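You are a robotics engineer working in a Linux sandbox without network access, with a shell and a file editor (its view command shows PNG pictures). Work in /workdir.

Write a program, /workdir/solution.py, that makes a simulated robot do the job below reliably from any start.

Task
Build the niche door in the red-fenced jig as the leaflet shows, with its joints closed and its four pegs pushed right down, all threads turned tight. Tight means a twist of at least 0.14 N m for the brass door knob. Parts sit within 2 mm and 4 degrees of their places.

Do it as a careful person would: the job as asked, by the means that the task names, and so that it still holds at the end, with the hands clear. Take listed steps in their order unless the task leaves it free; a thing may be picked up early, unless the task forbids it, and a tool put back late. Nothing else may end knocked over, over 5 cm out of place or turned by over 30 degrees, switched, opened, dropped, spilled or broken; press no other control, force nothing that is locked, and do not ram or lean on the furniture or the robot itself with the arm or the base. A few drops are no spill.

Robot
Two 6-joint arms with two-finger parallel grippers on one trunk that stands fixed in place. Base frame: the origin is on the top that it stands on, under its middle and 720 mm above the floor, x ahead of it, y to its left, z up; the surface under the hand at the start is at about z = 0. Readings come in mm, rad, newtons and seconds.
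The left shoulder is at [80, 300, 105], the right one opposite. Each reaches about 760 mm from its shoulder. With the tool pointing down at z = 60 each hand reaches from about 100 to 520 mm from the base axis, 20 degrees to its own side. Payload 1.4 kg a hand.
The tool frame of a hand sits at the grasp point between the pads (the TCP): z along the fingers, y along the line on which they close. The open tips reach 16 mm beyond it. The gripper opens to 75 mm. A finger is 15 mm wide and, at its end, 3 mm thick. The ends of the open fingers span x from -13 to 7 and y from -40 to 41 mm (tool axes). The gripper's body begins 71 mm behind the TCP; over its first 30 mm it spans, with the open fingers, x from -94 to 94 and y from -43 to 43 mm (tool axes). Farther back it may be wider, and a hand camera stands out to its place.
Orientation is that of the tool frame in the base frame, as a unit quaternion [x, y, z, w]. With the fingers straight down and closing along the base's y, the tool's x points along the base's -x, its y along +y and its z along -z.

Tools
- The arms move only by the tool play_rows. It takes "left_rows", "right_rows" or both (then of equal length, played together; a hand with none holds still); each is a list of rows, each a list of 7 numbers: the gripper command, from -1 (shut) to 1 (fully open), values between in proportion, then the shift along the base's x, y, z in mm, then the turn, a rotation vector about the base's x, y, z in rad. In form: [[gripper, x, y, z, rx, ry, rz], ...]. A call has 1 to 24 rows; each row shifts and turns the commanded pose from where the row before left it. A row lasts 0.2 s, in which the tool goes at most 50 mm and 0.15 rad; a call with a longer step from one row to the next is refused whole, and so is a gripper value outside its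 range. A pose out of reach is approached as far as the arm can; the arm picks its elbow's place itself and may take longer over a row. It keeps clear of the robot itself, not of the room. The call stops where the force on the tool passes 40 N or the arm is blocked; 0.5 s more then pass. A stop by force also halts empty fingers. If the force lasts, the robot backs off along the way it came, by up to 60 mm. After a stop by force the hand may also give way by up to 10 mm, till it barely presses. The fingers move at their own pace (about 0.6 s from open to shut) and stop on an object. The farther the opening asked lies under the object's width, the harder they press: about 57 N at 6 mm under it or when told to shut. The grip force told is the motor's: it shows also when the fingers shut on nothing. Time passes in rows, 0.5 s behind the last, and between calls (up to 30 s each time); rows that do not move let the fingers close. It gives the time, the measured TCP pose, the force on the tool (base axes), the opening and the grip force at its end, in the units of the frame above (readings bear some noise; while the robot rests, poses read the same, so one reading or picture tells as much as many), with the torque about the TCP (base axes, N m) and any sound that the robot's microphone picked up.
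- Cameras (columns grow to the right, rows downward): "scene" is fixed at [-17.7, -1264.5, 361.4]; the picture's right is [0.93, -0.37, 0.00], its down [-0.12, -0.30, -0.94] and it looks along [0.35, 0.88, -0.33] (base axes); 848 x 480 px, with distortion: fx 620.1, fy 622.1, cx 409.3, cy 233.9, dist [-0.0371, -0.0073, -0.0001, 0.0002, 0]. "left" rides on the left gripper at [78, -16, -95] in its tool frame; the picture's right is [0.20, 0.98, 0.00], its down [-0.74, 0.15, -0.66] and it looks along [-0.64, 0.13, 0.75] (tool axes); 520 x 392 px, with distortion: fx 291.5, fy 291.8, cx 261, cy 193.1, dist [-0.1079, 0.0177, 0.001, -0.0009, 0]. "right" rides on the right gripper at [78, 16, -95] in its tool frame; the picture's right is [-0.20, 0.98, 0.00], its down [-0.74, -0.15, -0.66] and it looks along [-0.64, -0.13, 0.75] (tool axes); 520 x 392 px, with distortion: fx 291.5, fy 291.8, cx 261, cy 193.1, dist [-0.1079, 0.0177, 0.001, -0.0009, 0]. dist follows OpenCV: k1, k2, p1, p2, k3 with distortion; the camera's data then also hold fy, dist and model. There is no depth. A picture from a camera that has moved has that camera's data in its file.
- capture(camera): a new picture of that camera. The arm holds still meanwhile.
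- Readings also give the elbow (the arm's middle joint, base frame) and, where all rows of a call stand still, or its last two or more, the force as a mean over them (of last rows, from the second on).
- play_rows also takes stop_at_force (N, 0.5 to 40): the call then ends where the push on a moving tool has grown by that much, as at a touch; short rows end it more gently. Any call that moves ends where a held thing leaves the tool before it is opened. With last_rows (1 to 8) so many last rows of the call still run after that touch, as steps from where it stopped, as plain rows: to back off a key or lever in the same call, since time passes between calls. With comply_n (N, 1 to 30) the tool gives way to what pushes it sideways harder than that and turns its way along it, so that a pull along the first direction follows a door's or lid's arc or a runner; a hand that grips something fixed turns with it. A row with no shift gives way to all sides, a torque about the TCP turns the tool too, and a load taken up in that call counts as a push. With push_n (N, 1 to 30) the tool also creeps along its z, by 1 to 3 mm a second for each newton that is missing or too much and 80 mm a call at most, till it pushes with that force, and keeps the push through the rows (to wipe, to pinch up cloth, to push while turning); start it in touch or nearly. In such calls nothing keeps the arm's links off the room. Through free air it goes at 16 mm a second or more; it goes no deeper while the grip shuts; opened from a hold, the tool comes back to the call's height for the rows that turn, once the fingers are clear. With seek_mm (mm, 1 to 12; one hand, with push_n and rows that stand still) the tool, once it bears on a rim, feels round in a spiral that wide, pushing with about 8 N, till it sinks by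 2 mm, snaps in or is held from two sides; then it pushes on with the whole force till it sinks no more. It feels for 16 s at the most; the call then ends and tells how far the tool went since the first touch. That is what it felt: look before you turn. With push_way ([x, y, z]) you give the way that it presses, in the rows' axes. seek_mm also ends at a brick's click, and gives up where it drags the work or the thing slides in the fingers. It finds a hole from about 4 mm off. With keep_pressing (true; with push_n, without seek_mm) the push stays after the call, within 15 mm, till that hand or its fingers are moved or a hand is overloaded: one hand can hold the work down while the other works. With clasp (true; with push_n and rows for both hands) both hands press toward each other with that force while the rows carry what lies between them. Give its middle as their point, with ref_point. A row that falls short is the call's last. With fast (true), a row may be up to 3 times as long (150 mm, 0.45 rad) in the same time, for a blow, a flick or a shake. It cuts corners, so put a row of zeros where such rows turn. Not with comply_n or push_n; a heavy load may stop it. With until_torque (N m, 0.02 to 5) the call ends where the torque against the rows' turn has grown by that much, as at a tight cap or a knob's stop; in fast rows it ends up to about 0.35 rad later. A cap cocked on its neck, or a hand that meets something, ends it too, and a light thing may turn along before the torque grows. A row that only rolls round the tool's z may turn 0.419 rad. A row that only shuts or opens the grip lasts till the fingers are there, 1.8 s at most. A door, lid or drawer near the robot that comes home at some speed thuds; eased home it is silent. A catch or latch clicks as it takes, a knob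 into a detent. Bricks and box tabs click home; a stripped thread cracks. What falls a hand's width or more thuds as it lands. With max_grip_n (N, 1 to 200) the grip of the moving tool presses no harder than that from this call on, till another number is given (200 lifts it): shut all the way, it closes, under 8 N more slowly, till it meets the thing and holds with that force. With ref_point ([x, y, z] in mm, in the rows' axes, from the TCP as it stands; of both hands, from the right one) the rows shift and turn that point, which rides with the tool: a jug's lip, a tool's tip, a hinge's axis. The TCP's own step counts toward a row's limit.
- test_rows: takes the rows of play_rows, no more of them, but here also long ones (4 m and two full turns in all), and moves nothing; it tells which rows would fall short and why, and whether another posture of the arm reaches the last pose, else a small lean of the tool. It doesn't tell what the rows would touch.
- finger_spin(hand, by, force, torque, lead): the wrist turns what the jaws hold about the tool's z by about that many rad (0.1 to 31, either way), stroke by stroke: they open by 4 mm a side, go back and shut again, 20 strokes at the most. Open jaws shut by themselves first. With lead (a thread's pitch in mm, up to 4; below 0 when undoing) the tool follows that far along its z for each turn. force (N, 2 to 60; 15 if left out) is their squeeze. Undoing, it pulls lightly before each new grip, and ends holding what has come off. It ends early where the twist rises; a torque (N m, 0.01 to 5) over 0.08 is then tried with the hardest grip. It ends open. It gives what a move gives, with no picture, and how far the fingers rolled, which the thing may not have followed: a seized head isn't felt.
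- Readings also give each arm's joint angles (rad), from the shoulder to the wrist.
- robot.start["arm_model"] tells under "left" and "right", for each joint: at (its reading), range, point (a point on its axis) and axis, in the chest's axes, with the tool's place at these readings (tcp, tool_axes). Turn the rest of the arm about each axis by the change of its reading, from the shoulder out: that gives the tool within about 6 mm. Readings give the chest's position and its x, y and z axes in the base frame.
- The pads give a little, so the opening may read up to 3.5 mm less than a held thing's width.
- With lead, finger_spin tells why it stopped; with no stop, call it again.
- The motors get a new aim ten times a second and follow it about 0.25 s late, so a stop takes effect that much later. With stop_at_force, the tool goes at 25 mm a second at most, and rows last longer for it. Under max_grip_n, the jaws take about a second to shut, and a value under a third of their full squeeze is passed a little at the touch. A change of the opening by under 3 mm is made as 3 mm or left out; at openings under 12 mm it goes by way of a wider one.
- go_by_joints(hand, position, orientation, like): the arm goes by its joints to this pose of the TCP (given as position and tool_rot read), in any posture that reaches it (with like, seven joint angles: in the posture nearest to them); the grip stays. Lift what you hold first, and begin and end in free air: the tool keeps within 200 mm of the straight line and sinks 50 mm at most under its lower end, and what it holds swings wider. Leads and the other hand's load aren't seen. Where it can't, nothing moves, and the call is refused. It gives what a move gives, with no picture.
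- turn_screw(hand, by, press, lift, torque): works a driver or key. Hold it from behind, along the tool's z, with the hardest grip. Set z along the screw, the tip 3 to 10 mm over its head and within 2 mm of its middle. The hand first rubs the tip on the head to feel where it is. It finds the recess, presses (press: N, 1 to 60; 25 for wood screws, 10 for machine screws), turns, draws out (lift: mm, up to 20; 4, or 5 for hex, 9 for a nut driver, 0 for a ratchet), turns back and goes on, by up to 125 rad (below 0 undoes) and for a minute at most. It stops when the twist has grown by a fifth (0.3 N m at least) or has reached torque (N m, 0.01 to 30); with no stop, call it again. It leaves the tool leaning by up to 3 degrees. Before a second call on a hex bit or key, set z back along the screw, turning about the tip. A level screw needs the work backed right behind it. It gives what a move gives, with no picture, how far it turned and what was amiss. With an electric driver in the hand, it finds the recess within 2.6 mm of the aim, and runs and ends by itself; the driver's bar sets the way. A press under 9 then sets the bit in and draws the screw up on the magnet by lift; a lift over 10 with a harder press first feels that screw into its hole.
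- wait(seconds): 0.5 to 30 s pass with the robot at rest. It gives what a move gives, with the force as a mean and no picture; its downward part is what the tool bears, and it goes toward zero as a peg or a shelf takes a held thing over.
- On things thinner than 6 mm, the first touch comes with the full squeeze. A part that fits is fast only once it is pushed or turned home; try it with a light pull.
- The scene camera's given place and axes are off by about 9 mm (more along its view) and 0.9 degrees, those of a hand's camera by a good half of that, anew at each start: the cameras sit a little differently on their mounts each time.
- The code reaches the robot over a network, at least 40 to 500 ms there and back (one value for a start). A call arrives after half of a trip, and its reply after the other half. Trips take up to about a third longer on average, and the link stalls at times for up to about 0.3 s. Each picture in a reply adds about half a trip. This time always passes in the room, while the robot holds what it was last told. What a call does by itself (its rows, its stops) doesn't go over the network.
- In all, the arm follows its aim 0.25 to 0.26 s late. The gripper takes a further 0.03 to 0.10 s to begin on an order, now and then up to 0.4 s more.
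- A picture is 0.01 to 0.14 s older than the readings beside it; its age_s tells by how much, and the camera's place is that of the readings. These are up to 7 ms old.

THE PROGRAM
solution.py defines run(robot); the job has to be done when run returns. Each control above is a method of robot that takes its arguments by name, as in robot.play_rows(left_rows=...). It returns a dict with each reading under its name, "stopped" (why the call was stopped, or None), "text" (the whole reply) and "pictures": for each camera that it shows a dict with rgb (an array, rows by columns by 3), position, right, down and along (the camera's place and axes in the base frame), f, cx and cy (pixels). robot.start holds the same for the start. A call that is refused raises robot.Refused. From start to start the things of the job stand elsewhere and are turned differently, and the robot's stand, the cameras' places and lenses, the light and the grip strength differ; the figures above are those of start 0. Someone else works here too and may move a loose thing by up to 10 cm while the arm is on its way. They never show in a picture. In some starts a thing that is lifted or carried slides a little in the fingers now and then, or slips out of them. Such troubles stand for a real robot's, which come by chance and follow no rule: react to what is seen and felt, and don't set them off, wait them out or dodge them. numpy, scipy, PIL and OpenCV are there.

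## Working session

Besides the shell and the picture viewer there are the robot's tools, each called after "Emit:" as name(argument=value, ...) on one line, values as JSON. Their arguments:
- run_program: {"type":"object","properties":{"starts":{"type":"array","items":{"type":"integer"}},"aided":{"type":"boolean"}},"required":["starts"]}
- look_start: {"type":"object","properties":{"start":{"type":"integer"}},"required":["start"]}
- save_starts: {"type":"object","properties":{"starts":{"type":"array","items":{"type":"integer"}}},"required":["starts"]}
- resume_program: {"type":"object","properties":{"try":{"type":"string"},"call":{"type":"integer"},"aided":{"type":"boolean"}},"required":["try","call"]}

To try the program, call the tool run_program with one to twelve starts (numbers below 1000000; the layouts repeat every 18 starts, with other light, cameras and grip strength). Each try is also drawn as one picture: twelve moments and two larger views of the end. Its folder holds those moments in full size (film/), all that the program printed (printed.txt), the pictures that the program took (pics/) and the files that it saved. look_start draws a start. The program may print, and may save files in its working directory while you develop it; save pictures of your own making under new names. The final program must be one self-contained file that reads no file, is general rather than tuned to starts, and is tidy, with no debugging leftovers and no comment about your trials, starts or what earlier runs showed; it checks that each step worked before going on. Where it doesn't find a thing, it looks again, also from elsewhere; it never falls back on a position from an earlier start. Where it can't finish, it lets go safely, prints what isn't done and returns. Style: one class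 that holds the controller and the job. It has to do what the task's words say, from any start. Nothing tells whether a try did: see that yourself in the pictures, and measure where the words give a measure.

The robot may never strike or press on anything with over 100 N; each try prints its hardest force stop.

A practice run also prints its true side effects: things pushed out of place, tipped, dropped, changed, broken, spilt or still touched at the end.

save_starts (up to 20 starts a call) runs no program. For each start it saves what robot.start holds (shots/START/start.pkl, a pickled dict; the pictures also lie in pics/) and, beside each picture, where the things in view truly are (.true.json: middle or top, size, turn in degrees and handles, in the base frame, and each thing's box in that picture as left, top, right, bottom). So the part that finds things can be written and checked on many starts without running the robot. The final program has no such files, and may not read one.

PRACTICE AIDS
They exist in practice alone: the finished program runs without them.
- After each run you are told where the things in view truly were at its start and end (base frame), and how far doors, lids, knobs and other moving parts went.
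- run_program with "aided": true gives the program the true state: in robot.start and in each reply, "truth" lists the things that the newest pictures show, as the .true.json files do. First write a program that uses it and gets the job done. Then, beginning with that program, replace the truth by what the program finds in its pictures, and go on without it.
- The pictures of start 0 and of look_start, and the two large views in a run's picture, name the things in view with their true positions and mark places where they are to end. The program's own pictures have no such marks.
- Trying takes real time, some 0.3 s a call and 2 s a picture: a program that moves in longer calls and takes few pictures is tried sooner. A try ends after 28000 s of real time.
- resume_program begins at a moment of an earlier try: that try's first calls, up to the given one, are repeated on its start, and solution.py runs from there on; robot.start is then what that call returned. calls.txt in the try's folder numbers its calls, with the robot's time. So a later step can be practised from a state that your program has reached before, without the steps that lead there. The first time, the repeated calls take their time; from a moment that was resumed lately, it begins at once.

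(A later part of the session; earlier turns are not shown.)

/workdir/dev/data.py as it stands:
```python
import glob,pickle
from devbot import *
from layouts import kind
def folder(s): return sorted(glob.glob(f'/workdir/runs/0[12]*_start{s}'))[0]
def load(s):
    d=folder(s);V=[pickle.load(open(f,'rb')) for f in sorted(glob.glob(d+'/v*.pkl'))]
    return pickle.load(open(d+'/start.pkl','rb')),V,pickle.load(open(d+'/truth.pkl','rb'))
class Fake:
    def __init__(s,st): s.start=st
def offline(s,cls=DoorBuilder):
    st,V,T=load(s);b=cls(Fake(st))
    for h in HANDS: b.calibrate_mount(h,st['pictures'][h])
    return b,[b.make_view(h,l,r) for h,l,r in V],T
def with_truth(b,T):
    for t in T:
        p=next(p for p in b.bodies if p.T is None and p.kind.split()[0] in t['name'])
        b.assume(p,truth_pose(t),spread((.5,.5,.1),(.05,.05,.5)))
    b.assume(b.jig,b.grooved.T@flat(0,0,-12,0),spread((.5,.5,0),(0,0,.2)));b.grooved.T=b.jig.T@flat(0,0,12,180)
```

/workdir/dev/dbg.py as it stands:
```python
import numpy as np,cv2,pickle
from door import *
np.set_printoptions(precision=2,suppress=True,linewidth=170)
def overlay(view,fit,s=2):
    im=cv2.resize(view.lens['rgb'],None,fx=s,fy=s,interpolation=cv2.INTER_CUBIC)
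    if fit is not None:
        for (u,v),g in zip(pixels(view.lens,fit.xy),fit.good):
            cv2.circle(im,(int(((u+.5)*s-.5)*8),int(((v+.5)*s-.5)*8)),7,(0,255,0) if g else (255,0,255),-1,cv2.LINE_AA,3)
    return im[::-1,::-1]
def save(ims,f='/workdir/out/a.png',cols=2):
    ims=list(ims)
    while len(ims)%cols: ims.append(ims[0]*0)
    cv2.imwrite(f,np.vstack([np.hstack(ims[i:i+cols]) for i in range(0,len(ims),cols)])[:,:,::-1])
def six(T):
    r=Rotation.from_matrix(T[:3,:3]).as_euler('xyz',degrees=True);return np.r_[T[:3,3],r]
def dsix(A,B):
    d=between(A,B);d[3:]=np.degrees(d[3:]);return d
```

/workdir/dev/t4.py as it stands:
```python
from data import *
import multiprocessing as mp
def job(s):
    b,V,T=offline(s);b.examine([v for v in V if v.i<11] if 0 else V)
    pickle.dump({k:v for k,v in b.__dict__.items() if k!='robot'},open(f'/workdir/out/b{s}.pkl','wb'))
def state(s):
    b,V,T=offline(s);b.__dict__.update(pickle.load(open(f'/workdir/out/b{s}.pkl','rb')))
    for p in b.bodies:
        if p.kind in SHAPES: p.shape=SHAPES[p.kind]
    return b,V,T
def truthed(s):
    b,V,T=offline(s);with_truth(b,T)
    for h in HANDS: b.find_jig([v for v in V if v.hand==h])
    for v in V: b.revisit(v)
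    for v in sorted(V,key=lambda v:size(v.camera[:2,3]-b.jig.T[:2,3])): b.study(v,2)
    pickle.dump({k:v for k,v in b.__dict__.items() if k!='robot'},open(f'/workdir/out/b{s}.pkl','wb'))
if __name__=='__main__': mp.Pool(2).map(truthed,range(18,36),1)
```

```bash
cd /workdir; cat dev/p7_job.py dev/p8_pegs.py dev/p9_run.py
```

```text
    # ---- sliding the boards together

    def stile_at(self, place):
        """The stile that a place is reckoned from: a peg or the knob goes by the one that it sits in."""
        return self.studded if place[2, 3] > 0 and place[1, 3] < -100 else self.grooved

    def door(self, place=np.eye(4)):
        """The door's frame as seen from a place: on the plate under the grooved stile's middle, with the jig's axes."""
        stile = self.stile_at(place)
        return stile.T @ inv(STILE_PLACES[stile.kind])

    def offset(self, part, place):
        """How far a part is from its place: shift in the door's axes, then turn."""
        door = self.jig.T @ flat(z=PLATE_TOP) if part is self.grooved else self.door(place)
        return between(place, inv(door) @ self.where(part))

    def begun(self, parts, place):
        """The part, if any, that lies at a place or on its way into it."""
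        for part in parts:
            miss = self.offset(part, place)
            if part.kind in ROUND:
                if size(miss[:2]) < 5 and miss[2] < (13 if part.kind == "peg" else 9) and self.where(part)[2, 2] > 0.9:
                    return part
            elif abs(miss[0]) < 15 and mouth_of(part, place) - 8 < miss[1] < 8 and abs(miss[2]) < 4 and abs(miss[5]) < 0.35:
                return part
        return None

    def unsettle(self, part, mm):
        """Allows for the door's parts, and one that is being added, having been shifted by about so many mm."""
        touched = [body for body in self.known()
                   if (body.fitted or body is part or body is self.grooved) and not body.holder]
        self.loosen_together(touched, spread((0.5, 1.5 * mm, 0), (0, 0, 0.2)))
        for body in touched:
            self.loosen(body.slot, spread(0.15, 0) if body.kind in ROUND else spread((0.5, mm, 0), (0, 0, 0.4)))
        return touched

    def review(self, hand, part):
        """Looks at the door after it was touched; tells whether the part shows."""
        self.unsettle(part, 1)
        return self.look(hand, part, starts=4)

    def confirm(self, hand, part):
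        """Finds where a part lies that was just let go: from here, from higher up, or else by a search."""
        if not self.review(hand, part):
            self.rise(hand, 30)
            self.loosen(part.slot, spread((3, 4, 3 * (part.kind in ROUND)), (0, 0, 3)))
            if not self.look(hand, part, starts=12):
                self.search(part)

    def inspect(self, part):
        """Looks at the whole door from above, and for whatever does not show where it should be."""
        unseen = self.unsettle(part, 3)
        for hand, T in self.viewpoints(spot(self.door(), (0, -100, 19)), 280):
            seen = self.study(self.look_from(hand, T), starts=8)
            unseen = [body for body in unseen if not any(body is other for other in seen)]
            if not unseen:
                return
        for body in unseen:
            self.search(body)

    def lay_down(self, parts, place, short, aside=0.0):
        """Lays one of the parts on the plate before its mouth, in a grip that reaches to short mm before its place.

        A part that is stuck on its way is drawn back instead. Gives the slide that starts there, with a light grip,
        so that the part lies flat.
        """
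        stuck, start = self.begun(parts, place), np.array([aside, mouth_of(parts[0], place) - 11, 0])
        goals = self.door() @ pose([[start, (0, -short, 0)]]) @ place
        plan = self.fetch([stuck], goals, lift=0) if stuck else self.fetch(parts, goals)
        hand, part = plan.hand, plan.part
        if not stuck:
            self.travel(hand, self.tool_for(part, self.door() @ pose(start + 14 * UP) @ place))
            if not self.check_hold(hand, part):
                raise RuntimeError(f"the {part.kind} does not show in the fingers")
            self.settle(hand, self.tool_for(part, self.door() @ pose(start + 10 * UP) @ place), within=1.2)
            self.look(hand)
        slide = Record(hand=hand, part=part, door=self.door(), home=place @ inv(part.T), place=place)
        if stuck:
            for y in np.linspace(self.progress(slide)[1], start[1], 6)[1:]:
                self.lean(slide, (0, y, 0), (0, -1.5, -1))
        else:
            self.settle(hand, slide.door @ pose(start + 3 * UP) @ slide.home)
        self.lean(slide, start, (0, 0, -2))
        self.play(hand, np.zeros((1, 6)), max_grip_n=LIGHT_GRIP)
        return slide

    def progress(self, slide):
        """Where the tool is, in the door's axes, from where it would be with the part at its place."""
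        return between(slide.home, inv(slide.door) @ self.tool(slide.hand))[:3]

    def lean(self, slide, offset, force, yaw=0.0, stride=6.0):
        """Sends the tool to an offset from the slide's end, pressing with a force; both are in the door's axes."""
        self.press(slide.hand, moved(slide.door @ pose(offset) @ slide.home, np.r_[0, 0, 0, np.radians(yaw) * UP]),
                   force=slide.door[:3, :3] @ force, stride=stride)
        self.debug(f"  lean {np.round(offset, 1)} {np.round(force, 1)} {yaw}", between(slide.home, inv(slide.door) @ self.tool(slide.hand)), True)

    def advance(self, slide, goal, sideways=0.0, aside=0.0):
        """Slides on in short pushes; tells whether the part got to the goal."""
        push = 1.5
        while push < 6:
            before = self.progress(slide)[1]
            self.lean(slide, (aside, min(before + 16, goal), 0), (sideways, push, -2))
            if self.progress(slide)[1] > goal - 2:
                return True
            push += 2 * (self.progress(slide)[1] < before + 3)
        return False

    def creep(self, slide, goal, sideways, yaw):
        """Slides on in steps too light to twist a part that catches; tells whether it got to the goal."""
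        stalls = 0
        while stalls < 2:
            before = self.progress(slide)[1]
            self.lean(slide, (0, min(before + 4, goal), 0), (sideways, 1.5 + stalls, -2), yaw, stride=2.0)
            if self.progress(slide)[1] > goal - 1.5:
                return True
            stalls = stalls + 1 if self.progress(slide)[1] < before + 1.5 else 0
        return False

    def feel_in(self, slide, mouth, skew):
        """Works a board past the rails' ends, which it meets at the mouth: one corner first, then a sweep sideways."""
        for sweep in (2.0, -2.0, 2.5, -2.5, 3.0, -3.0, 4.0, -4.0):
            side = np.sign(sweep)
            self.lean(slide, (0, mouth - 8, 0), (-side, 0, -2), skew * side)
            if (self.creep(slide, mouth + 14, -0.7 * sweep, skew * side)
                    or self.creep(slide, mouth + 14, sweep, skew * side / 3) or self.progress(slide)[1] > mouth + 10):
                return True
        return False

    def leave(self, slide, room):
        """Lets go of the part where it is and lifts the hand."""
        here = self.progress(slide) * [1, 1, 0]
        self.lean(slide, here, (0, 0, 0))
        self.let_go(slide.hand, slide.part, PLATE_TOP, room)

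    def slide_rail(self, rails, place):
        """Leads the tenon into the stile's groove, along it to the mortise, and home."""
        rail, out = self.begun(rails, place), np.sign(place[0, 3])
        if rail is None or self.offset(rail, place)[1] < -21:
            slide = self.lay_down(rails, place, 0, -3.5 * out)
            self.advance(slide, -27, aside=-2.5 * out)
            for sideways in (3, 4.5, 6):
                here = self.progress(slide)[1]
                self.lean(slide, (0, here, 0), (sideways * out, 0, -2), yaw=-sideways * out / 1.5)
                self.lean(slide, (0, here + 4, 0), (sideways * out / 2, 3, -2), yaw=-sideways * out / 3)
                self.advance(slide, 0, sideways=out)
                if self.progress(slide)[1] > -18:
                    self.lean(slide, (0, 0, 0), (2 * out, 5, -2))
                    break
            self.leave(slide, 12)
            # The inner finger nudges the rail against the fence, which leaves the most room for the slats.
            rail, here = slide.part, self.progress(slide)[1]
            self.lean(slide, (0, here, 3), (0, 0, 0))
            self.lean(slide, (7 * out, here, 3), (2 * out, 0, 0))
            self.lean(slide, (out, here, 3), (0, 0, 0))
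            self.glide(slide.hand, slide.door @ pose((out, here, 45)) @ slide.home, stride=10.0)
            self.confirm(slide.hand, rail)
            self.debug("left at", self.offset(rail, place), True)
        if self.begun([rail], place) and -21 <= self.offset(rail, place)[1] < -1.5:
            self.push_home(rail, place)
        return rail

    def slide_board(self, boards, place):
        """Slides a slat or the studded stile in as far as the leading finger has room, and pushes it home."""
        short, skew = (20, 3) if boards[0].kind == "slat" else (15, -1)
        board, mouth = self.begun(boards, place), mouth_of(boards[0], place)
        if board is None or self.offset(board, place)[1] < mouth + 10:
            slide = self.lay_down(boards, place, short)
            if self.feel_in(slide, mouth, skew):
                self.advance(slide, -short)
            self.leave(slide, 7)
            self.glide(slide.hand, slide.door @ pose(self.progress(slide) * [1, 1, 0] + 35 * UP) @ slide.home, stride=10.0)
            board = slide.part
            self.confirm(slide.hand, board)
            self.debug("left at", self.offset(board, place), True)
        if self.begun([board], place) and self.offset(board, place)[1] >= mouth + 10:
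            self.push_home(board, place)
        return board

    def stance(self, points, yaws, heights):
        """The hand and the tool's axes that bring the shut fingertips most easily to all of these points."""
        yaw, pitch = combinations(yaws, [0, 10, 20, 28, 35])
        axes = grip_poses(0, yaw, pitch, 0)
        tools = pose(points)[:, None] @ axes
        costs = np.array([self.effort(hand, tools, 0, heights).max(0) + pitch / 15 for hand in HANDS])
        if not np.isfinite(costs.min()):
            raise RuntimeError("a place on the door cannot be reached")
        hand, choice = np.unravel_index(costs.argmin(), costs.shape)
        return HANDS[hand], axes[choice]

    def push_home(self, part, place, aside=0.0):
        """Pushes a part toward the back fence with the shut fingertips, harder as long as it is short of its place."""
        door, gap = self.door(), self.offset(part, place)[1]
        tip = np.array([place[0, 3] + aside, carry(place, part.shape.points)[:, 1].min() - 3.5, 3])
        hand, axes = self.stance(carry(door, [tip + [0, gap - 8, 0], tip - [0, 4, 0]]),
                                 heading(door) + np.array([0, 180]), self.heights(part))
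        slide = Record(hand=hand, part=part, door=door, home=inv(door) @ pose(spot(door, tip)) @ axes)
        self.take_turn(hand)
        self.arms[hand].grip = SHUT
        self.travel(hand, door @ pose((0, gap - 9, 18)) @ slide.home)
        self.look(hand)
        self.settle(hand, door @ pose((0, gap - 9, 0)) @ slide.home, within=1.5)
        for force in (1.5, 4, 10, 17, 25):
            while True:
                before = self.progress(slide)[1]
                self.lean(slide, (0, min(before + 16, 0), 0), (0, force, 0))
                if not before + 3 < self.progress(slide)[1] < -3:
                    break
            if force >= 10 and self.progress(slide)[1] > 0:
                break
        reached = min(self.progress(slide)[1], 0)
        self.lean(slide, (0, reached - 6, 0), (0, 0, 0))
        self.glide(hand, door @ pose((0, reached - 8, 50)) @ slide.home)
        self.assume(part, door @ pose((0, reached, 0)) @ place, spread((1, 3, 0.1), (0.05, 0.05, 1)))
        slack = self.offset(self.grooved, STILE_PLACES[self.grooved.kind])[1]
        for body in self.unsettle(part, abs(slack) / 3):
            body.T = moved(body.T, -slack * door[:3, 1])
        self.confirm(hand, part)
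        self.debug("pushed to", self.offset(part, place), True)

    def debug(self, what, step, quiet=False):
        (self.say if quiet else self.tell)(what, np.r_[step[:3], np.degrees(step[3:])].round(1))

    # ---- pegs and knob

    def enter(self, parts, place, rim, swing=0):
        """Gets one of the round parts into a hole or onto the stud, which begins rim mm over its place.

        The grip can then swing by so many degrees. Gives the slide that leads down to the place.
        """
        turns, stuck = place @ flat(yaw=np.arange(0, 360, 15)), self.begun(parts, place)
        goals = self.door(place) @ np.stack([moved(turns, (rim + 7) * UP), turns @ flat(yaw=swing / 2), turns @ flat(yaw=swing)], 1)
        plan = self.fetch([stuck], goals, swing != 0, lift=0) if stuck else self.fetch(parts, goals, swing != 0)
        hand, part, place = plan.hand, plan.part, turns[plan.goal]
        if stuck:
            place = flat(*place[:3, 3], heading(inv(self.door(place)) @ self.where(part)))
        else:
            self.travel(hand, self.tool_for(part, self.door(place) @ moved(place, (rim + 19) * UP)))
            if not self.check_hold(hand, part):
                raise RuntimeError(f"the {part.kind} does not show in the fingers")
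            for _ in range(2):
                self.settle(hand, self.tool_for(part, self.door(place) @ moved(place, (rim + 7) * UP)), within=0.7)
                self.look(hand)
            self.debug("hover", self.offset(part, place), True)
        slide = Record(hand=hand, part=part, door=self.door(place), home=place @ inv(part.T), place=place)
        if not stuck and not self.sink(slide, rim, rim / 2 + 1):
            raise RuntimeError(f"the {part.kind} does not find its seat")
        return slide

    def sink(self, slide, rim, goal, aim=np.zeros(3)):
        """Lowers a part lightly from the rim to the goal, rubbing it to and fro where it stays; tells if it got there."""
        self.settle(slide.hand, slide.door @ pose(aim + (rim + 2) * UP) @ slide.home, within=0.8)
        self.lean(slide, aim + (rim - 2.5) * UP, (0, 0, 0), stride=3.0)
        centre = aim
        for stroke in range(14):
            before = self.progress(slide)
            self.lean(slide, before * [1, 1, 0] + (before[2] - 3 * (before[2] < rim - 4)) * UP, (0, 0, -2.5), stride=3.0)
            depth = self.progress(slide)[2]
            if depth < goal:
                return True
            if depth < rim - 4:
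                centre = self.progress(slide) * [1, 1, 0]
            if depth > before[2] - 1.5:
                way = spot(flat(yaw=stroke * 67.5), (1, 0, 0))
                for side, reach in ((1, 1), (-1, 1), (1, 0)):
                    self.lean(slide, centre + side * way * reach + depth * UP,
                              side * way * (0.8 + reach * (0.6 + stroke / 14)) - 2.5 * UP, stride=3.0)
                    if self.progress(slide)[2] < depth - 2:
                        break
        return False

    def release(self, hand, part, place):
        """Lets go of a round part that sits in its hole or on the stud."""
        self.press(hand, self.tool(hand))
        T = inv(self.door(place)) @ self.where(part)
        T = self.door(place) @ flat(*place[:2, 3], T[2, 3], heading(T))
        self.attach(part, T, self.stile_at(place), spread((0.3, 0.3, 1.2), 0.05))
        self.set_opening(hand, WIDTHS[part.kind] + 14)

    def drive_peg(self, pegs, place):
        slide = self.enter(pegs, place, 17)
        for push in (5, 10, 16, 22):
            self.lean(slide, self.progress(slide) * [1, 1, 0], (0, 0, -push), stride=3.0)
            if push > 5 and self.progress(slide)[2] < 0:
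                break
        self.debug("depth", np.r_[self.progress(slide), 0, 0, 0], True)
        self.lean(slide, self.progress(slide), (0, 0, -1))
        self.release(slide.hand, slide.part, place)
        self.rise(slide.hand, 25)
        self.confirm(slide.hand, slide.part)
        return slide.part

    def swing(self, hand, hold, step, room):
        """Tool poses that turn a grip in steps about the knob's axis, while the joints keep some room."""
        T = self.where(self.knob)
        tools = flat(*T[:3, 3], heading(T) + step * np.arange(25)) @ hold
        return tools[:1 + np.argmin(np.r_[leeway(self.arms[hand], tools[1:]) > room, False])]

    def regrip_knob(self, hand, place, force):
        knob, hold = self.knob, self.grips(self.knob).poses[0]
        self.release(hand, knob, place)
        back = self.swing(hand, hold, 10, 0.15)
        self.glide(hand, *back)
        knob.T = back[-1] @ inv(hold)
        if not self.review(hand, knob):
            raise RuntimeError("the knob does not show on its stud")
        self.settle(hand, knob.T @ hold)
        lying = inv(self.tool(hand)) @ knob.T
        self.set_opening(hand, 0, max_grip_n=force)
        lying[1, 3] = 0
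        self.assume(knob, lying, spread(0.5, 0.3), hand)

    def turn_knob(self, hand, step, pieces, twists, limit):
        """Turns the knob clockwise until the twist is up by a limit on its usual run; tells whether it came to that."""
        path = self.swing(hand, inv(self.knob.T), -step, 0.1)
        for piece in np.array_split(path, min(pieces, len(path))):
            self.press(hand, *piece, force=-1.5 * UP)
            twists.append(self.arms[hand].torque[2])
            if twists[-1] > min(np.median(twists), 0.15) + limit:
                return True
        return False

    def screw_knob(self, knobs, place):
        """Runs the knob down in a grip that slips before the thread could strip, then tightens it by its twist."""
        hand, twists = self.enter(knobs, place, 11, swing=-120).hand, [0.0] * 3
        self.play(hand, np.zeros((1, 6)), max_grip_n=TURNING_GRIP)
        for _ in range(20):
            if self.turn_knob(hand, 10, 6, twists, TIGHT / 2):
                self.regrip_knob(hand, place, 200)
                if self.turn_knob(hand, 1.2, 25, twists, TIGHT):
                    self.tell("tight", np.array(twists[-6:]), "idle %.2f" % np.median(twists), "strokes", _)
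                    self.release(hand, self.knob, place)
                    self.rise(hand, 30)
                    self.confirm(hand, self.knob)
                    return self.knob
            self.debug("stroke %s" % np.array(twists[-6:]), self.offset(self.knob, place), True)
            self.regrip_knob(hand, place, TURNING_GRIP)
        raise RuntimeError("the knob does not tighten")

    # ---- the job as a whole

    def leaflet_steps(self):
        """The steps in their order, each with the parts to choose from, the place in the door and the work."""
        steps = [(f"rail {k + 1}", self.rails, flat(102.5 * side, -97.5, 0, 90 * side), self.slide_rail)
                 for k, side in enumerate((1, -1))]
        steps += [(f"slat {k + 1}", self.slats, flat(0, -45 - 50 * k), self.slide_board) for k in range(3)]
        steps += [("studded stile", [self.studded], STILE_PLACES["studded stile"], self.slide_board)]
        steps += [(f"peg {k + 1}", self.pegs, flat(x, y, 2), self.drive_peg)
                  for k, (y, x) in enumerate(zip(*combinations([-6.5, -188.5], [103, -103])))]
        steps += [("knob", [self.knob], flat(0, -195, 19), self.screw_knob),
                  ("door against the back fence", [self.grooved], STILE_PLACES["grooved stile"], self.square_up)]
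        return [Record(name=name, parts=parts, place=place, work=work, part=None, tries=0)
                for name, parts, place, work in steps]

    def square_up(self, *_):
        """Pushes the door back into the jig, in which the knob's twist has shifted it."""
        self.push_home(self.studded, STILE_PLACES["studded stile"], aside=40)
        return self.grooved

    def seated(self, part, place):
        miss = self.offset(part, place)
        if part.kind in ROUND:
            return size(miss[:2]) < 4 and miss[2] < 1.8
        gap = 1.5 if part.kind in STILE_PLACES else 3.5
        return abs(miss[0]) < 2.5 and -gap < miss[1] < 4 and abs(miss[2]) < 3 and abs(miss[5]) < np.radians(2.5)

    def come_apart(self, step):
        """Whether a finished step has to be done again. A slat that is short is pushed home by the next board."""
        short = step.part.kind == "rail" and not self.studded.fitted and self.offset(step.part, step.place)[1] < -4
        return short or self.begun([step.part], step.place) is None

    def recover(self, place):
        """Frees the hands after a mishap: what they hold is left in its seat or set aside, what they lost is looked for."""
        for hand, arm in self.arms.items():
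            part, arm.aim, lost = self.held(hand), None, self.dropped(hand)
            if lost:
                self.assume(part, self.where(part), RESTING)
            elif part and self.begun([part], place) is None:
                self.rise(hand, 25)
                self.set_aside(hand, part)
            elif part and part.kind in ROUND:
                self.release(hand, part, place)
            elif part:
                self.let_go(hand, part, PLATE_TOP, 7)
            if self.tool(hand)[2, 3] < 85:
                self.rise(hand, 95 - self.tool(hand)[2, 3])
            if lost:
                self.search(part)

    def attempt(self, step):
        """Does a step, and marks what the pictures then show to be done and undone."""
        self.recover(step.place)
        part = step.work([part for part in step.parts if not part.fitted], step.place)
        self.inspect(part)
        self.debug(part.kind, self.offset(part, step.place), self.seated(part, step.place))
        for other in self.steps:
            if other.part and self.come_apart(other):
                self.debug("apart " + other.name, self.offset(other.part, other.place))
                other.part.fitted, other.part = False, None
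        if self.seated(part, step.place):
            step.part, part.fitted = part, True

    def build(self):
        while step := next((step for step in self.steps if step.part is None), None):
            if step.tries == 8:
                raise RuntimeError(f"the step '{step.name}' keeps failing")
            self.checkpoint(step)
            step.tries += 1
            try:
                self.attempt(step)
            except self.troubles as trouble:
                self.tell(f"Trying again: {trouble}.")

    def withdraw(self):
        """Puts down whatever is still held and gets both hands clear of the work."""
        place = next((step.place for step in self.steps if step.part is None), np.eye(4))
        for action, argument in [(self.recover, place)] + [(self.park, hand) for hand in HANDS]:
            try:
                action(argument)
            except self.troubles as trouble:
                print(f"While withdrawing: {trouble}.")

    def run(self):
        try:
            self.survey()
            self.build()
        except self.troubles as trouble:
            print(f"Giving up: {trouble}.")
        self.withdraw()
        undone = [step.name for step in self.steps if step.part is None]
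        print("Not done: " + ", ".join(undone) + "." if undone else "The door is built.")


def run(robot):
    DoorBuilder(robot).run()
```

```bash
cd /workdir; cat dev/devbot.py dev/wrapper.py dev/t14.py dev/resume.sh dev/build.sh
```

```text
"""dev subclass: logging, overlays, checkpoints, truth-based finding"""
import sys,os,time,json,traceback,copy
from dbg import *
import door
class Proxy:
    def __init__(s,robot,bot=None): s.r=robot;s.n=0;s.log=open('log.txt','a',buffering=1);s.truth={}
    def __getattr__(s,name):
        f=getattr(s.r,name)
        if name in('start','Refused'): return f
        def call(**k):
            r=f(**k);s.n+=1
            o={a:b for a,b in k.items() if not a.endswith('_rows')};h=k.get('hand') or k.get('camera') or('left' if 'left_rows' in k else 'right')
            if name=='play_rows':
                R=np.array(k[h+'_rows']);d=R[:,1:].sum(0);d[3:]*=57.3
                s.log.write(f"#{s.n} t{r['clock']:.1f} {h[0]} n{len(R)} g{R[-1,0]:.2f} d{d} {o or ''} -> {np.array(r[h+'_position'])} F{np.array(r[h+'_ft_force'])} w{r[h+'_grip_width']} {r['stopped'] or ''}\n")
            elif name!='capture': s.log.write(f"#{s.n} {name} {o} {r['text'][:600]}\n")
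            s.last=r
            if name!='capture': pickle.dump((s.n,name,k,{a:b for a,b in r.items() if a not in('pictures','truth')}),open('calls.pkl','ab'))
            if r.get('truth'): s.lasttruth=r['truth']
            return r
        return call
def truth_pose(t):
    k=t['name'];c=t['centre'];z=t['foot_top_z'][0]
    if 'leaflet' in k: return flat(c[0],c[1],0,t['yaw']+90)@pose((-96,0,0))
    return flat(c[0],c[1],z,t['yaw']+(0 if 'rail' in k or 'peg' in k or 'knob' in k else 90)+(180 if 'stile' in k and 0 else 0))
class Dev(DoorBuilder):
    def __init__(s,robot):
        super().__init__(Proxy(robot));s.np=0
    def say(s,*a): s.robot.log.write(' '.join(map(str,a))+'\n')
    def tell(s,*a): s.say(*a);print(*a)
    def accept(s,fit): super().accept(fit);s.lastfit=fit
    def fit(s,view,bodies,starts=1,guess=None):
        f=super().fit(view,bodies,starts,guess);s.tried=f
        if f is not None and (f.shares.min()<.5): s.say('      weak',[(b.kind,int(c),round(float(x),2)) for b,c,x in zip(f.bodies,f.counts,f.shares) if x<.5])
        return f
    def capture(s,hand):
        v=super().capture(hand);s.np+=1;v.n=s.robot.n
        pickle.dump((hand,v.lens,{k:x for k,x in v.reading.items() if k.startswith(hand)}),open(f'v{v.n:03d}.pkl','wb'));return v
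    def study(s,view,starts=1):
        if not hasattr(view,'n'): view.n=0
        s.lastfit=s.tried=None;s.take_reading(view.hand,view.reading);T0=s.tool(view.hand);out=super().study(view,starts);f=s.lastfit or s.tried
        n=getattr(view,'n',0);cv2.imwrite(f'o{n:03d}.jpg',overlay(view,f,1.5)[:,:,::-1])
        if s.lastfit: pickle.dump((f.poses,[b.kind for b in f.bodies],f.shares,view.free>0,[(b.kind,s.where(b)) for b in s.known() if not any(b is x for x in f.bodies)]),open(f'f{n:03d}.pkl','wb'))
        s.say(f'#{n} look',view.hand[0],'dtool',dsix(T0,s.tool(view.hand)),[(b.kind[:4],int(c),round(float(x),2)) for b,c,x in zip(f.bodies,f.counts,f.shares)] if s.lastfit else 'NOFIT')
        return out
    def rel(s,body): return six(inv(s.jig.T)@s.where(body))
    def plan(s,*a,**k):
        t=time.time();p=super().plan(*a,**k)
        if p: s.say('plan',p.part.kind,six(p.part.T)[[0,1,5]],p.hand,'cost',round(p.cost,1),'goal',p.goal,'rest',None if p.rest is None else six(p.rest)[[0,1,2,5]],'take',six(p.way@p.hold@about(1,180)),round(time.time()-t,1),'s')
        return p
    def checkpoint(s,step):
        name=step.name.replace(' ','').replace('dooragainstthebackfence','end')+('_%d'%step.tries if step.tries else '')
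        d={k:v for k,v in s.__dict__.items() if k not in('robot','lastfit','tried','steps','troubles','survey')};d['state']=[(t.part,t.tries) for t in s.steps];pickle.dump((s.robot.n,d),open(f'cp_{name}.pkl','wb'));s.say('checkpoint',name,'call',s.robot.n)
    @classmethod
    def resume(cls,robot,path):
        s=cls.__new__(cls);n,d=pickle.load(open(path,'rb'));s.__dict__.update(d);s.robot=Proxy(robot);s.robot.n=n
        for b in s.bodies:
            if b.kind in SHAPES: b.shape=SHAPES[b.kind]
        for a in s.arms.values(): a.aim=None
        s.troubles=(RuntimeError,robot.Refused);s.steps=s.leaflet_steps()
        if 'state' in d:
            for t,(p,k) in zip(s.steps,d['state']): t.part,t.tries=p,k
        else:
            s.grooved.fitted=False
            for t in s.steps:
                if t.name in d['done']: t.part=min([p for p in t.parts if p.fitted],key=lambda p:size(s.offset(p,t.place)[:2]))
        s.survey=lambda:None
        s.note({**robot.start,'stopped':None});return s
    def search(s,part):
        s.tell('search',part.kind,six(s.where(part))[:3].round());super().search(part);s.tell('found',six(part.T).round())
    def check_hold(s,hand,part):
        T=part.T;r=super().check_hold(hand,part);d=dsix(T,part.T)
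        (s.tell if not r or size(d[:3])>3 or size(d[3:])>3 else s.say)('hold',part.kind,r,d.round(1));return r
def start_number(): return int(os.getcwd().split('start')[-1].split('_')[0])
import sys
sys.path.insert(0,'/workdir/dev')
from devbot import *
def run(robot):
    b=Dev(robot)
    try: b.run()
    except Exception: b.tell(traceback.format_exc()[-600:])
"""offline planning over all layouts with truth: which carries are planned"""
from data import *
import multiprocessing as mp
from t4 import state
def lying_fix(b,T):
    for t in T:
        if t['tilt']:
            p=min(b.pegs,key=lambda p:size(p.T[:2,3]-t['centre'][:2]));p.T=flat(*t['centre'][:2],0,float(os.environ.get('Y',t['yaw']+90)))@LYING
def job(s):
    st,V,T=load(s);b=DoorBuilder(Fake(st));with_truth(b,T);lying_fix(b,T);b.table_span=[f(p.T[1,3] for p in b.known()) for f in(min,max)];out=[]
    for name,parts,place,work in [(t.name,t.parts,t.place,t.work) for t in b.steps[:-1]]:
        free=[p for p in parts if not p.fitted];k=free[0].kind;D=b.door()
        if k in ROUND:
            turns=place@flat(yaw=np.arange(0,360,15));sw=-120*(k=='knob');goals=D@np.stack([moved(turns,20*UP),turns@flat(yaw=sw/2),turns@flat(yaw=sw)],1)
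        else:
            gaps={'rail':(42,0),'slat':(211.2+place[1,3],20),'studded stile':(43,15)}[k];goals=np.array([[D@pose((0,-g,0))@place for g in gaps]])
        o=''
        for i in range(5):
            p=b.plan(free,goals,k=='knob')
            if p is None: o+='NONE%s'%[six(q.T)[[0,1,5]].round() for q in free];break
            pit=np.degrees(np.arccos(min(1,-(p.part.T@p.way@p.hold)[2,2])))
            o+=p.hand[0].upper()+('%.0f'%pit if pit>25 else '')
            if p.rest is None: o+=('!%.0f'%p.cost if p.cost>6 else '');break
            p.part.T=p.rest
        else: o+='LOOP'
        q=p.part if p else free[0];q.T=D@place;q.fitted=True;out.append(o)
    print(s-18,*out,flush=True)
if __name__=='__main__': mp.Pool(2).map(job,[int(a)+18 for a in sys.argv[1:]] or range(18,36),1)
#!/bin/sh
# resume.sh RUNDIR NAME
sed "s#Dev(robot)#Dev.resume(robot,'/workdir/runs/$1/cp_$2.pkl')#" /workdir/dev/wrapper.py > /workdir/solution.py; grep "checkpoint $2 " /workdir/runs/$1/log.txt
#!/bin/sh
cd /workdir/dev; cat p[0-9]_*.py > door.py; python -c "import door"
```

```bash
cd /workdir; export OMP_NUM_THREADS=1 OPENBLAS_NUM_THREADS=1
python - <<'E'
import re
s=open('dev/data.py').read()
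s=s.replace("class Fake:\n","class Fake:\n    Refused=KeyError\n")
open('dev/data.py','w').write(s)
E
dev/build.sh; cp dev/wrapper.py solution.py; cd dev; time python t14.py
```

```text
1 R R R R R28 R R R R40 R47 R
0 R R R R R R R L R R40 R32R
2 R35 RL L L L R L L L L RL
3 R R R R28R LR R L32 L R32 R32 R
4 R35 RL L L L R L L L L R32L
5 R35 RL L L L R L L L L RL
7 R35 R L L L R L L L L RL
6 R35 R L L L R L L L L R
8 R35 R L L L R L L L L32 RL
9 R35 RR L L L R L L L L RL
10 R R R LR LR R R L R32 R40 R47R
11 R35 R L L LL RL L L L L32 RL
12 R35!6 R L L L NONE[array([355., -90., 179.])] L L L L RL
13 R35 R L L LL L L L L L32 RL
14 R R R LR LR NONE[array([ 592., -640.,   32.])] R L R R40 R
15 L R L L L NONE[array([308., -86.,   3.])] L L L L RL
16 R35 R L L L R L L L L LL
17 R R35R R R LR R R R R LR40 RR
real	0m3.697s
user	0m6.117s
sys	0m0.451s
```

```bash
cd /workdir; python - <<'E'
s=open('dev/devbot.py').read()
s=s.replace("            if r.get('truth'): s.lasttruth=r['truth']\n","            if r.get('truth'): s.lasttruth=r['truth'];pickle.dump((s.n,r['truth']),open('truths.pkl','ab'))\n")
open('dev/devbot.py','w').write(s)
E
cat dev/p1_geometry.py | sed -n 1,215p
```

```text
"""Builds the niche door in its jig, guided by the two hand cameras.

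Lengths are in mm and poses are 4x4 matrices in the base frame. One Kalman filter holds the arms' errors,
the cameras' mounts and the pose of every part; each picture refines it by fitting the edges of solid models.
"""
from functools import cache
from types import SimpleNamespace as Record

import cv2
import numpy as np
from scipy.optimize import least_squares
from scipy.spatial import ConvexHull
from scipy.spatial.transform import Rotation

HANDS = ("left", "right")
UP = np.array([0.0, 0.0, 1.0])


# ---------------------------------------------------------------- poses

def unit(v):
    return v / (np.linalg.norm(v, axis=-1, keepdims=True) + 1e-12)


def size(v):
    return np.linalg.norm(v, axis=-1)


def pose(position=(0, 0, 0), turn=(0, 0, 0)):
    """Poses from positions and rotation vectors."""
    position, turn = np.broadcast_arrays(np.asarray(position, float), np.asarray(turn, float))
    out = np.zeros(position.shape[:-1] + (4, 4))
    out[..., :3, :3] = Rotation.from_rotvec(turn.reshape(-1, 3).copy()).as_matrix().reshape(out[..., :3, :3].shape)
    out[..., :3, 3] = position
    out[..., 3, 3] = 1
    return out


def frame(position, axes):
    return pose(position, Rotation.from_matrix(np.transpose(axes)).as_rotvec())


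def flat(x=0.0, y=0.0, z=0.0, yaw=0.0):
    """Level poses; yaw in degrees."""
    x, y, z, yaw = np.broadcast_arrays(x, y, z, yaw)
    return pose(np.stack([x, y, z], -1), np.radians(yaw)[..., None] * UP)


def about(axis, degrees):
    return pose(turn=np.radians(np.asarray(degrees, float))[..., None] * np.eye(3)[axis])


def pointing(x, y, z, yaw=0.0, pitch=0.0, roll=0.0):
    """Tool poses: fingers down, the camera facing along yaw, the tips swung forward by pitch."""
    return flat(x, y, z, yaw) @ about(0, roll) @ about(1, 180.0 - np.asarray(pitch))


def inv(T):
    return np.linalg.inv(T)


def carry(T, points):
    return np.asarray(points, float) @ np.swapaxes(T[..., :3, :3], -1, -2) + T[..., None, :3, 3]


def spot(T, point):
    return T[..., :3, :3] @ np.asarray(point, float) + T[..., :3, 3]


def moved(T, step):
    """T shifted by step[:3] and turned about its own origin by step[3:], in base axes."""
    step = np.asarray(step, float)
    out = pose(turn=step[..., 3:] if step.shape[-1] == 6 else np.zeros_like(step)) @ T
    out[..., :3, 3] = T[..., :3, 3] + step[..., :3]
    return out


def between(A, B):
    """The step that moves A to B."""
    turn = B[..., :3, :3] @ np.swapaxes(A[..., :3, :3], -1, -2)
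    turn = Rotation.from_matrix(turn.reshape(-1, 3, 3)).as_rotvec().reshape(turn.shape[:-1])
    return np.concatenate([B[..., :3, 3] - A[..., :3, 3], turn], -1)


def rigid_link(lever):
    """How a small step of a body moves a frame that is fixed to it at the end of a lever."""
    link = np.eye(6)
    link[:3, 3:] = np.cross(lever, np.eye(3))
    return link


def heading(T):
    return np.degrees(np.arctan2(T[..., 1, 0], T[..., 0, 0]))


def wrap(degrees):
    return (degrees + 180) % 360 - 180


def spread(shift, turn):
    """Six standard deviations from mm and degrees."""
    return np.r_[np.broadcast_to(shift, 3), np.radians(np.broadcast_to(turn, 3))]


def combinations(*values):
    return [v.ravel() for v in np.meshgrid(*values, indexing="ij")]


# ---------------------------------------------------------------- arms

JOINTS = [0, 1, 3, 4, 5, 6]
# An arm's errors: joint offsets, joint flex per N m, base shift and tilt, and the slack of the present posture.
ERROR_MEAN = np.r_[np.zeros(6), 0, 1e-3, 7e-4, 0.0115, 0.005, 0, np.zeros(12)]
SLACK = spread(0.5, 0.14)
STIFFNESS = np.array([80e3, 80e3, 80e3, 11e3, 11e3, 10e3])
ERROR_SPREAD = np.r_[np.radians([0.7, 0.9, 0.9, 2.2, 1.2, 2.2]), 0, 3e-4, 5e-4, 2e-3, 2e-3, 0,
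                     spread((9, 4, 3), 0.7), SLACK]


def arm_geometry(model, chest):
    points = carry(chest, np.array(model["point"])[JOINTS])
    axes = unit(np.array(model["axis"])[JOINTS]) @ chest[:3, :3].T
    tool = chest @ frame(model["tcp"], model["tool_axes"])
    wrist = points[5] + axes[5] * ((points[4] - points[5]) @ axes[5])
    arm = Record(at=np.array(model["at"])[JOINTS], limits=np.array(model["range"])[JOINTS], points=points, axes=axes,
                 tool=tool, wrist=spot(inv(tool), wrist), shoulder=size((points[1] - points[0])[:2]),
                 links=size(np.diff([*points[1:4], wrist], axis=0)), base=points[0] * [1, 1, 0],
                 masses=[(1, points[1:3].mean(0), 1.4), (2, points[2:4].mean(0), 1.0), (3, points[3:5].mean(0), 0.45),
                         (4, points[5], 0.4), (5, spot(tool, (-44, 0, -90)), 0.7)])
    arm.zero = link_angles(arm, tool)
    arm.signs = np.sign(link_angles(arm, forward(arm, arm.at + 0.05)[-1]) - arm.zero)
    arm.limits[2, 0] = arm.at[2] - arm.zero[2] + 0.3
    return arm


def forward(arm, q):
    """How each of the six links has moved at joint angles q, followed by the tool's pose."""
    chain, T = [], np.eye(4)
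    for i in range(6):
        turn = pose(turn=(q[..., i, None] - arm.at[i]) * arm.axes[i])
        turn[..., :3, 3] = arm.points[i] - turn[..., :3, :3] @ arm.points[i]
        T = T @ turn
        chain.append(T)
    return chain + [T @ arm.tool]


def link_angles(arm, T):
    """Closed-form posture for tool poses, elbow up; the elbow is straight where they are out of reach."""
    wrist = spot(T, arm.wrist) - arm.base - arm.points[1, 2] * UP
    out = unit(wrist * [1, 1, 0])
    side, z = np.cross(UP, out), T[..., :3, 2]
    lean = np.arctan2((z * out).sum(-1), -z[..., 2])
    r = size(wrist[..., :2]) - arm.shoulder - arm.links[2] * np.sin(lean)
    h = wrist[..., 2] + arm.links[2] * np.cos(lean)
    a, b = arm.links[:2]
    elbow = np.arccos(np.clip((r * r + h * h - a * a - b * b) / (2 * a * b), -1, 1))
    upper = np.arctan2(r, h) - np.arctan2(b * np.sin(elbow), a + b * np.cos(elbow))
    back = unit(np.cross(side, z))
    roll = np.arctan2((T[..., :3, 1] * back).sum(-1), (T[..., :3, 0] * back).sum(-1))
    return np.stack([np.arctan2(out[..., 1], out[..., 0]), upper, elbow, np.pi - lean - upper - elbow,
                     np.arcsin(np.clip((z * side).sum(-1), -1, 1)), roll], -1)


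def inverse(arm, T):
    return arm.at + arm.signs * (link_angles(arm, T) - arm.zero)


def joint_errors(arm, q, error):
    chain, torque = forward(arm, q), np.zeros(np.shape(q))
    for j in range(1, 5):
        for link, centre, mass in arm.masses[j - 1:]:
            lever = (spot(chain[link], centre) - spot(chain[j], arm.points[j])) / 1000
            torque[..., j] += (np.cross(lever, -9.81 * mass * UP) * (chain[j][..., :3, :3] @ arm.axes[j])).sum(-1)
    return error[..., :6] + error[..., 6:12] * torque


def base_error(arm, error):
    return pose(arm.points[0] + error[..., 12:15], error[..., 15:18]) @ pose(-arm.points[0])


def true_tool(arm, error):
    """Where the tool really is at the arm's present readings."""
    bent = forward(arm, arm.q + joint_errors(arm, arm.q, error))[-1]
    T = moved(arm.read, between(forward(arm, arm.q)[-1], bent))
    return moved(base_error(arm, error) @ T, error[..., 18:])


def posture(arm, T):
    """The joint readings at which the tool really is at T."""
    q = inverse(arm, inv(base_error(arm, arm.error)) @ moved(T, -arm.error[18:]))
    return q - joint_errors(arm, q, arm.error)


def within_limits(arm, q, T):
    """The posture q for a tool pose T, or else the nearest that the joints allow: the tool tilts rather than shifts."""
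    low, high = arm.limits.T + [[0.03], [-0.03]]
    if ((low < q) & (q < high)).all():
        return q
    wanted = inv(base_error(arm, arm.error)) @ moved(T, -arm.error[18:])
    return least_squares(lambda q: between(forward(arm, q + joint_errors(arm, q, arm.error))[-1], wanted) / spread(1, 3),
                         np.clip(q, low + 0.01, high - 0.01), bounds=(low, high), max_nfev=20).x


def strain(arm, q, force):
    """How far the soft joints must be commanded beyond q for the fingertips to press with a force."""
    tips = spot(forward(arm, q[:, None] + 1e-5 * np.eye(7, 6))[-1], (0, 0, 9))
    return (tips[:, :6] - tips[:, 6:]) / 1e-5 @ force / STIFFNESS


def leeway(arm, T):
    """How far, in rad, the joints stay from their limits with the tool at T."""
    q = inverse(arm, inv(base_error(arm, arm.error)) @ T) - arm.error[:6]
    return np.minimum(q - arm.limits[:, 0], arm.limits[:, 1] - q).min(-1)
```

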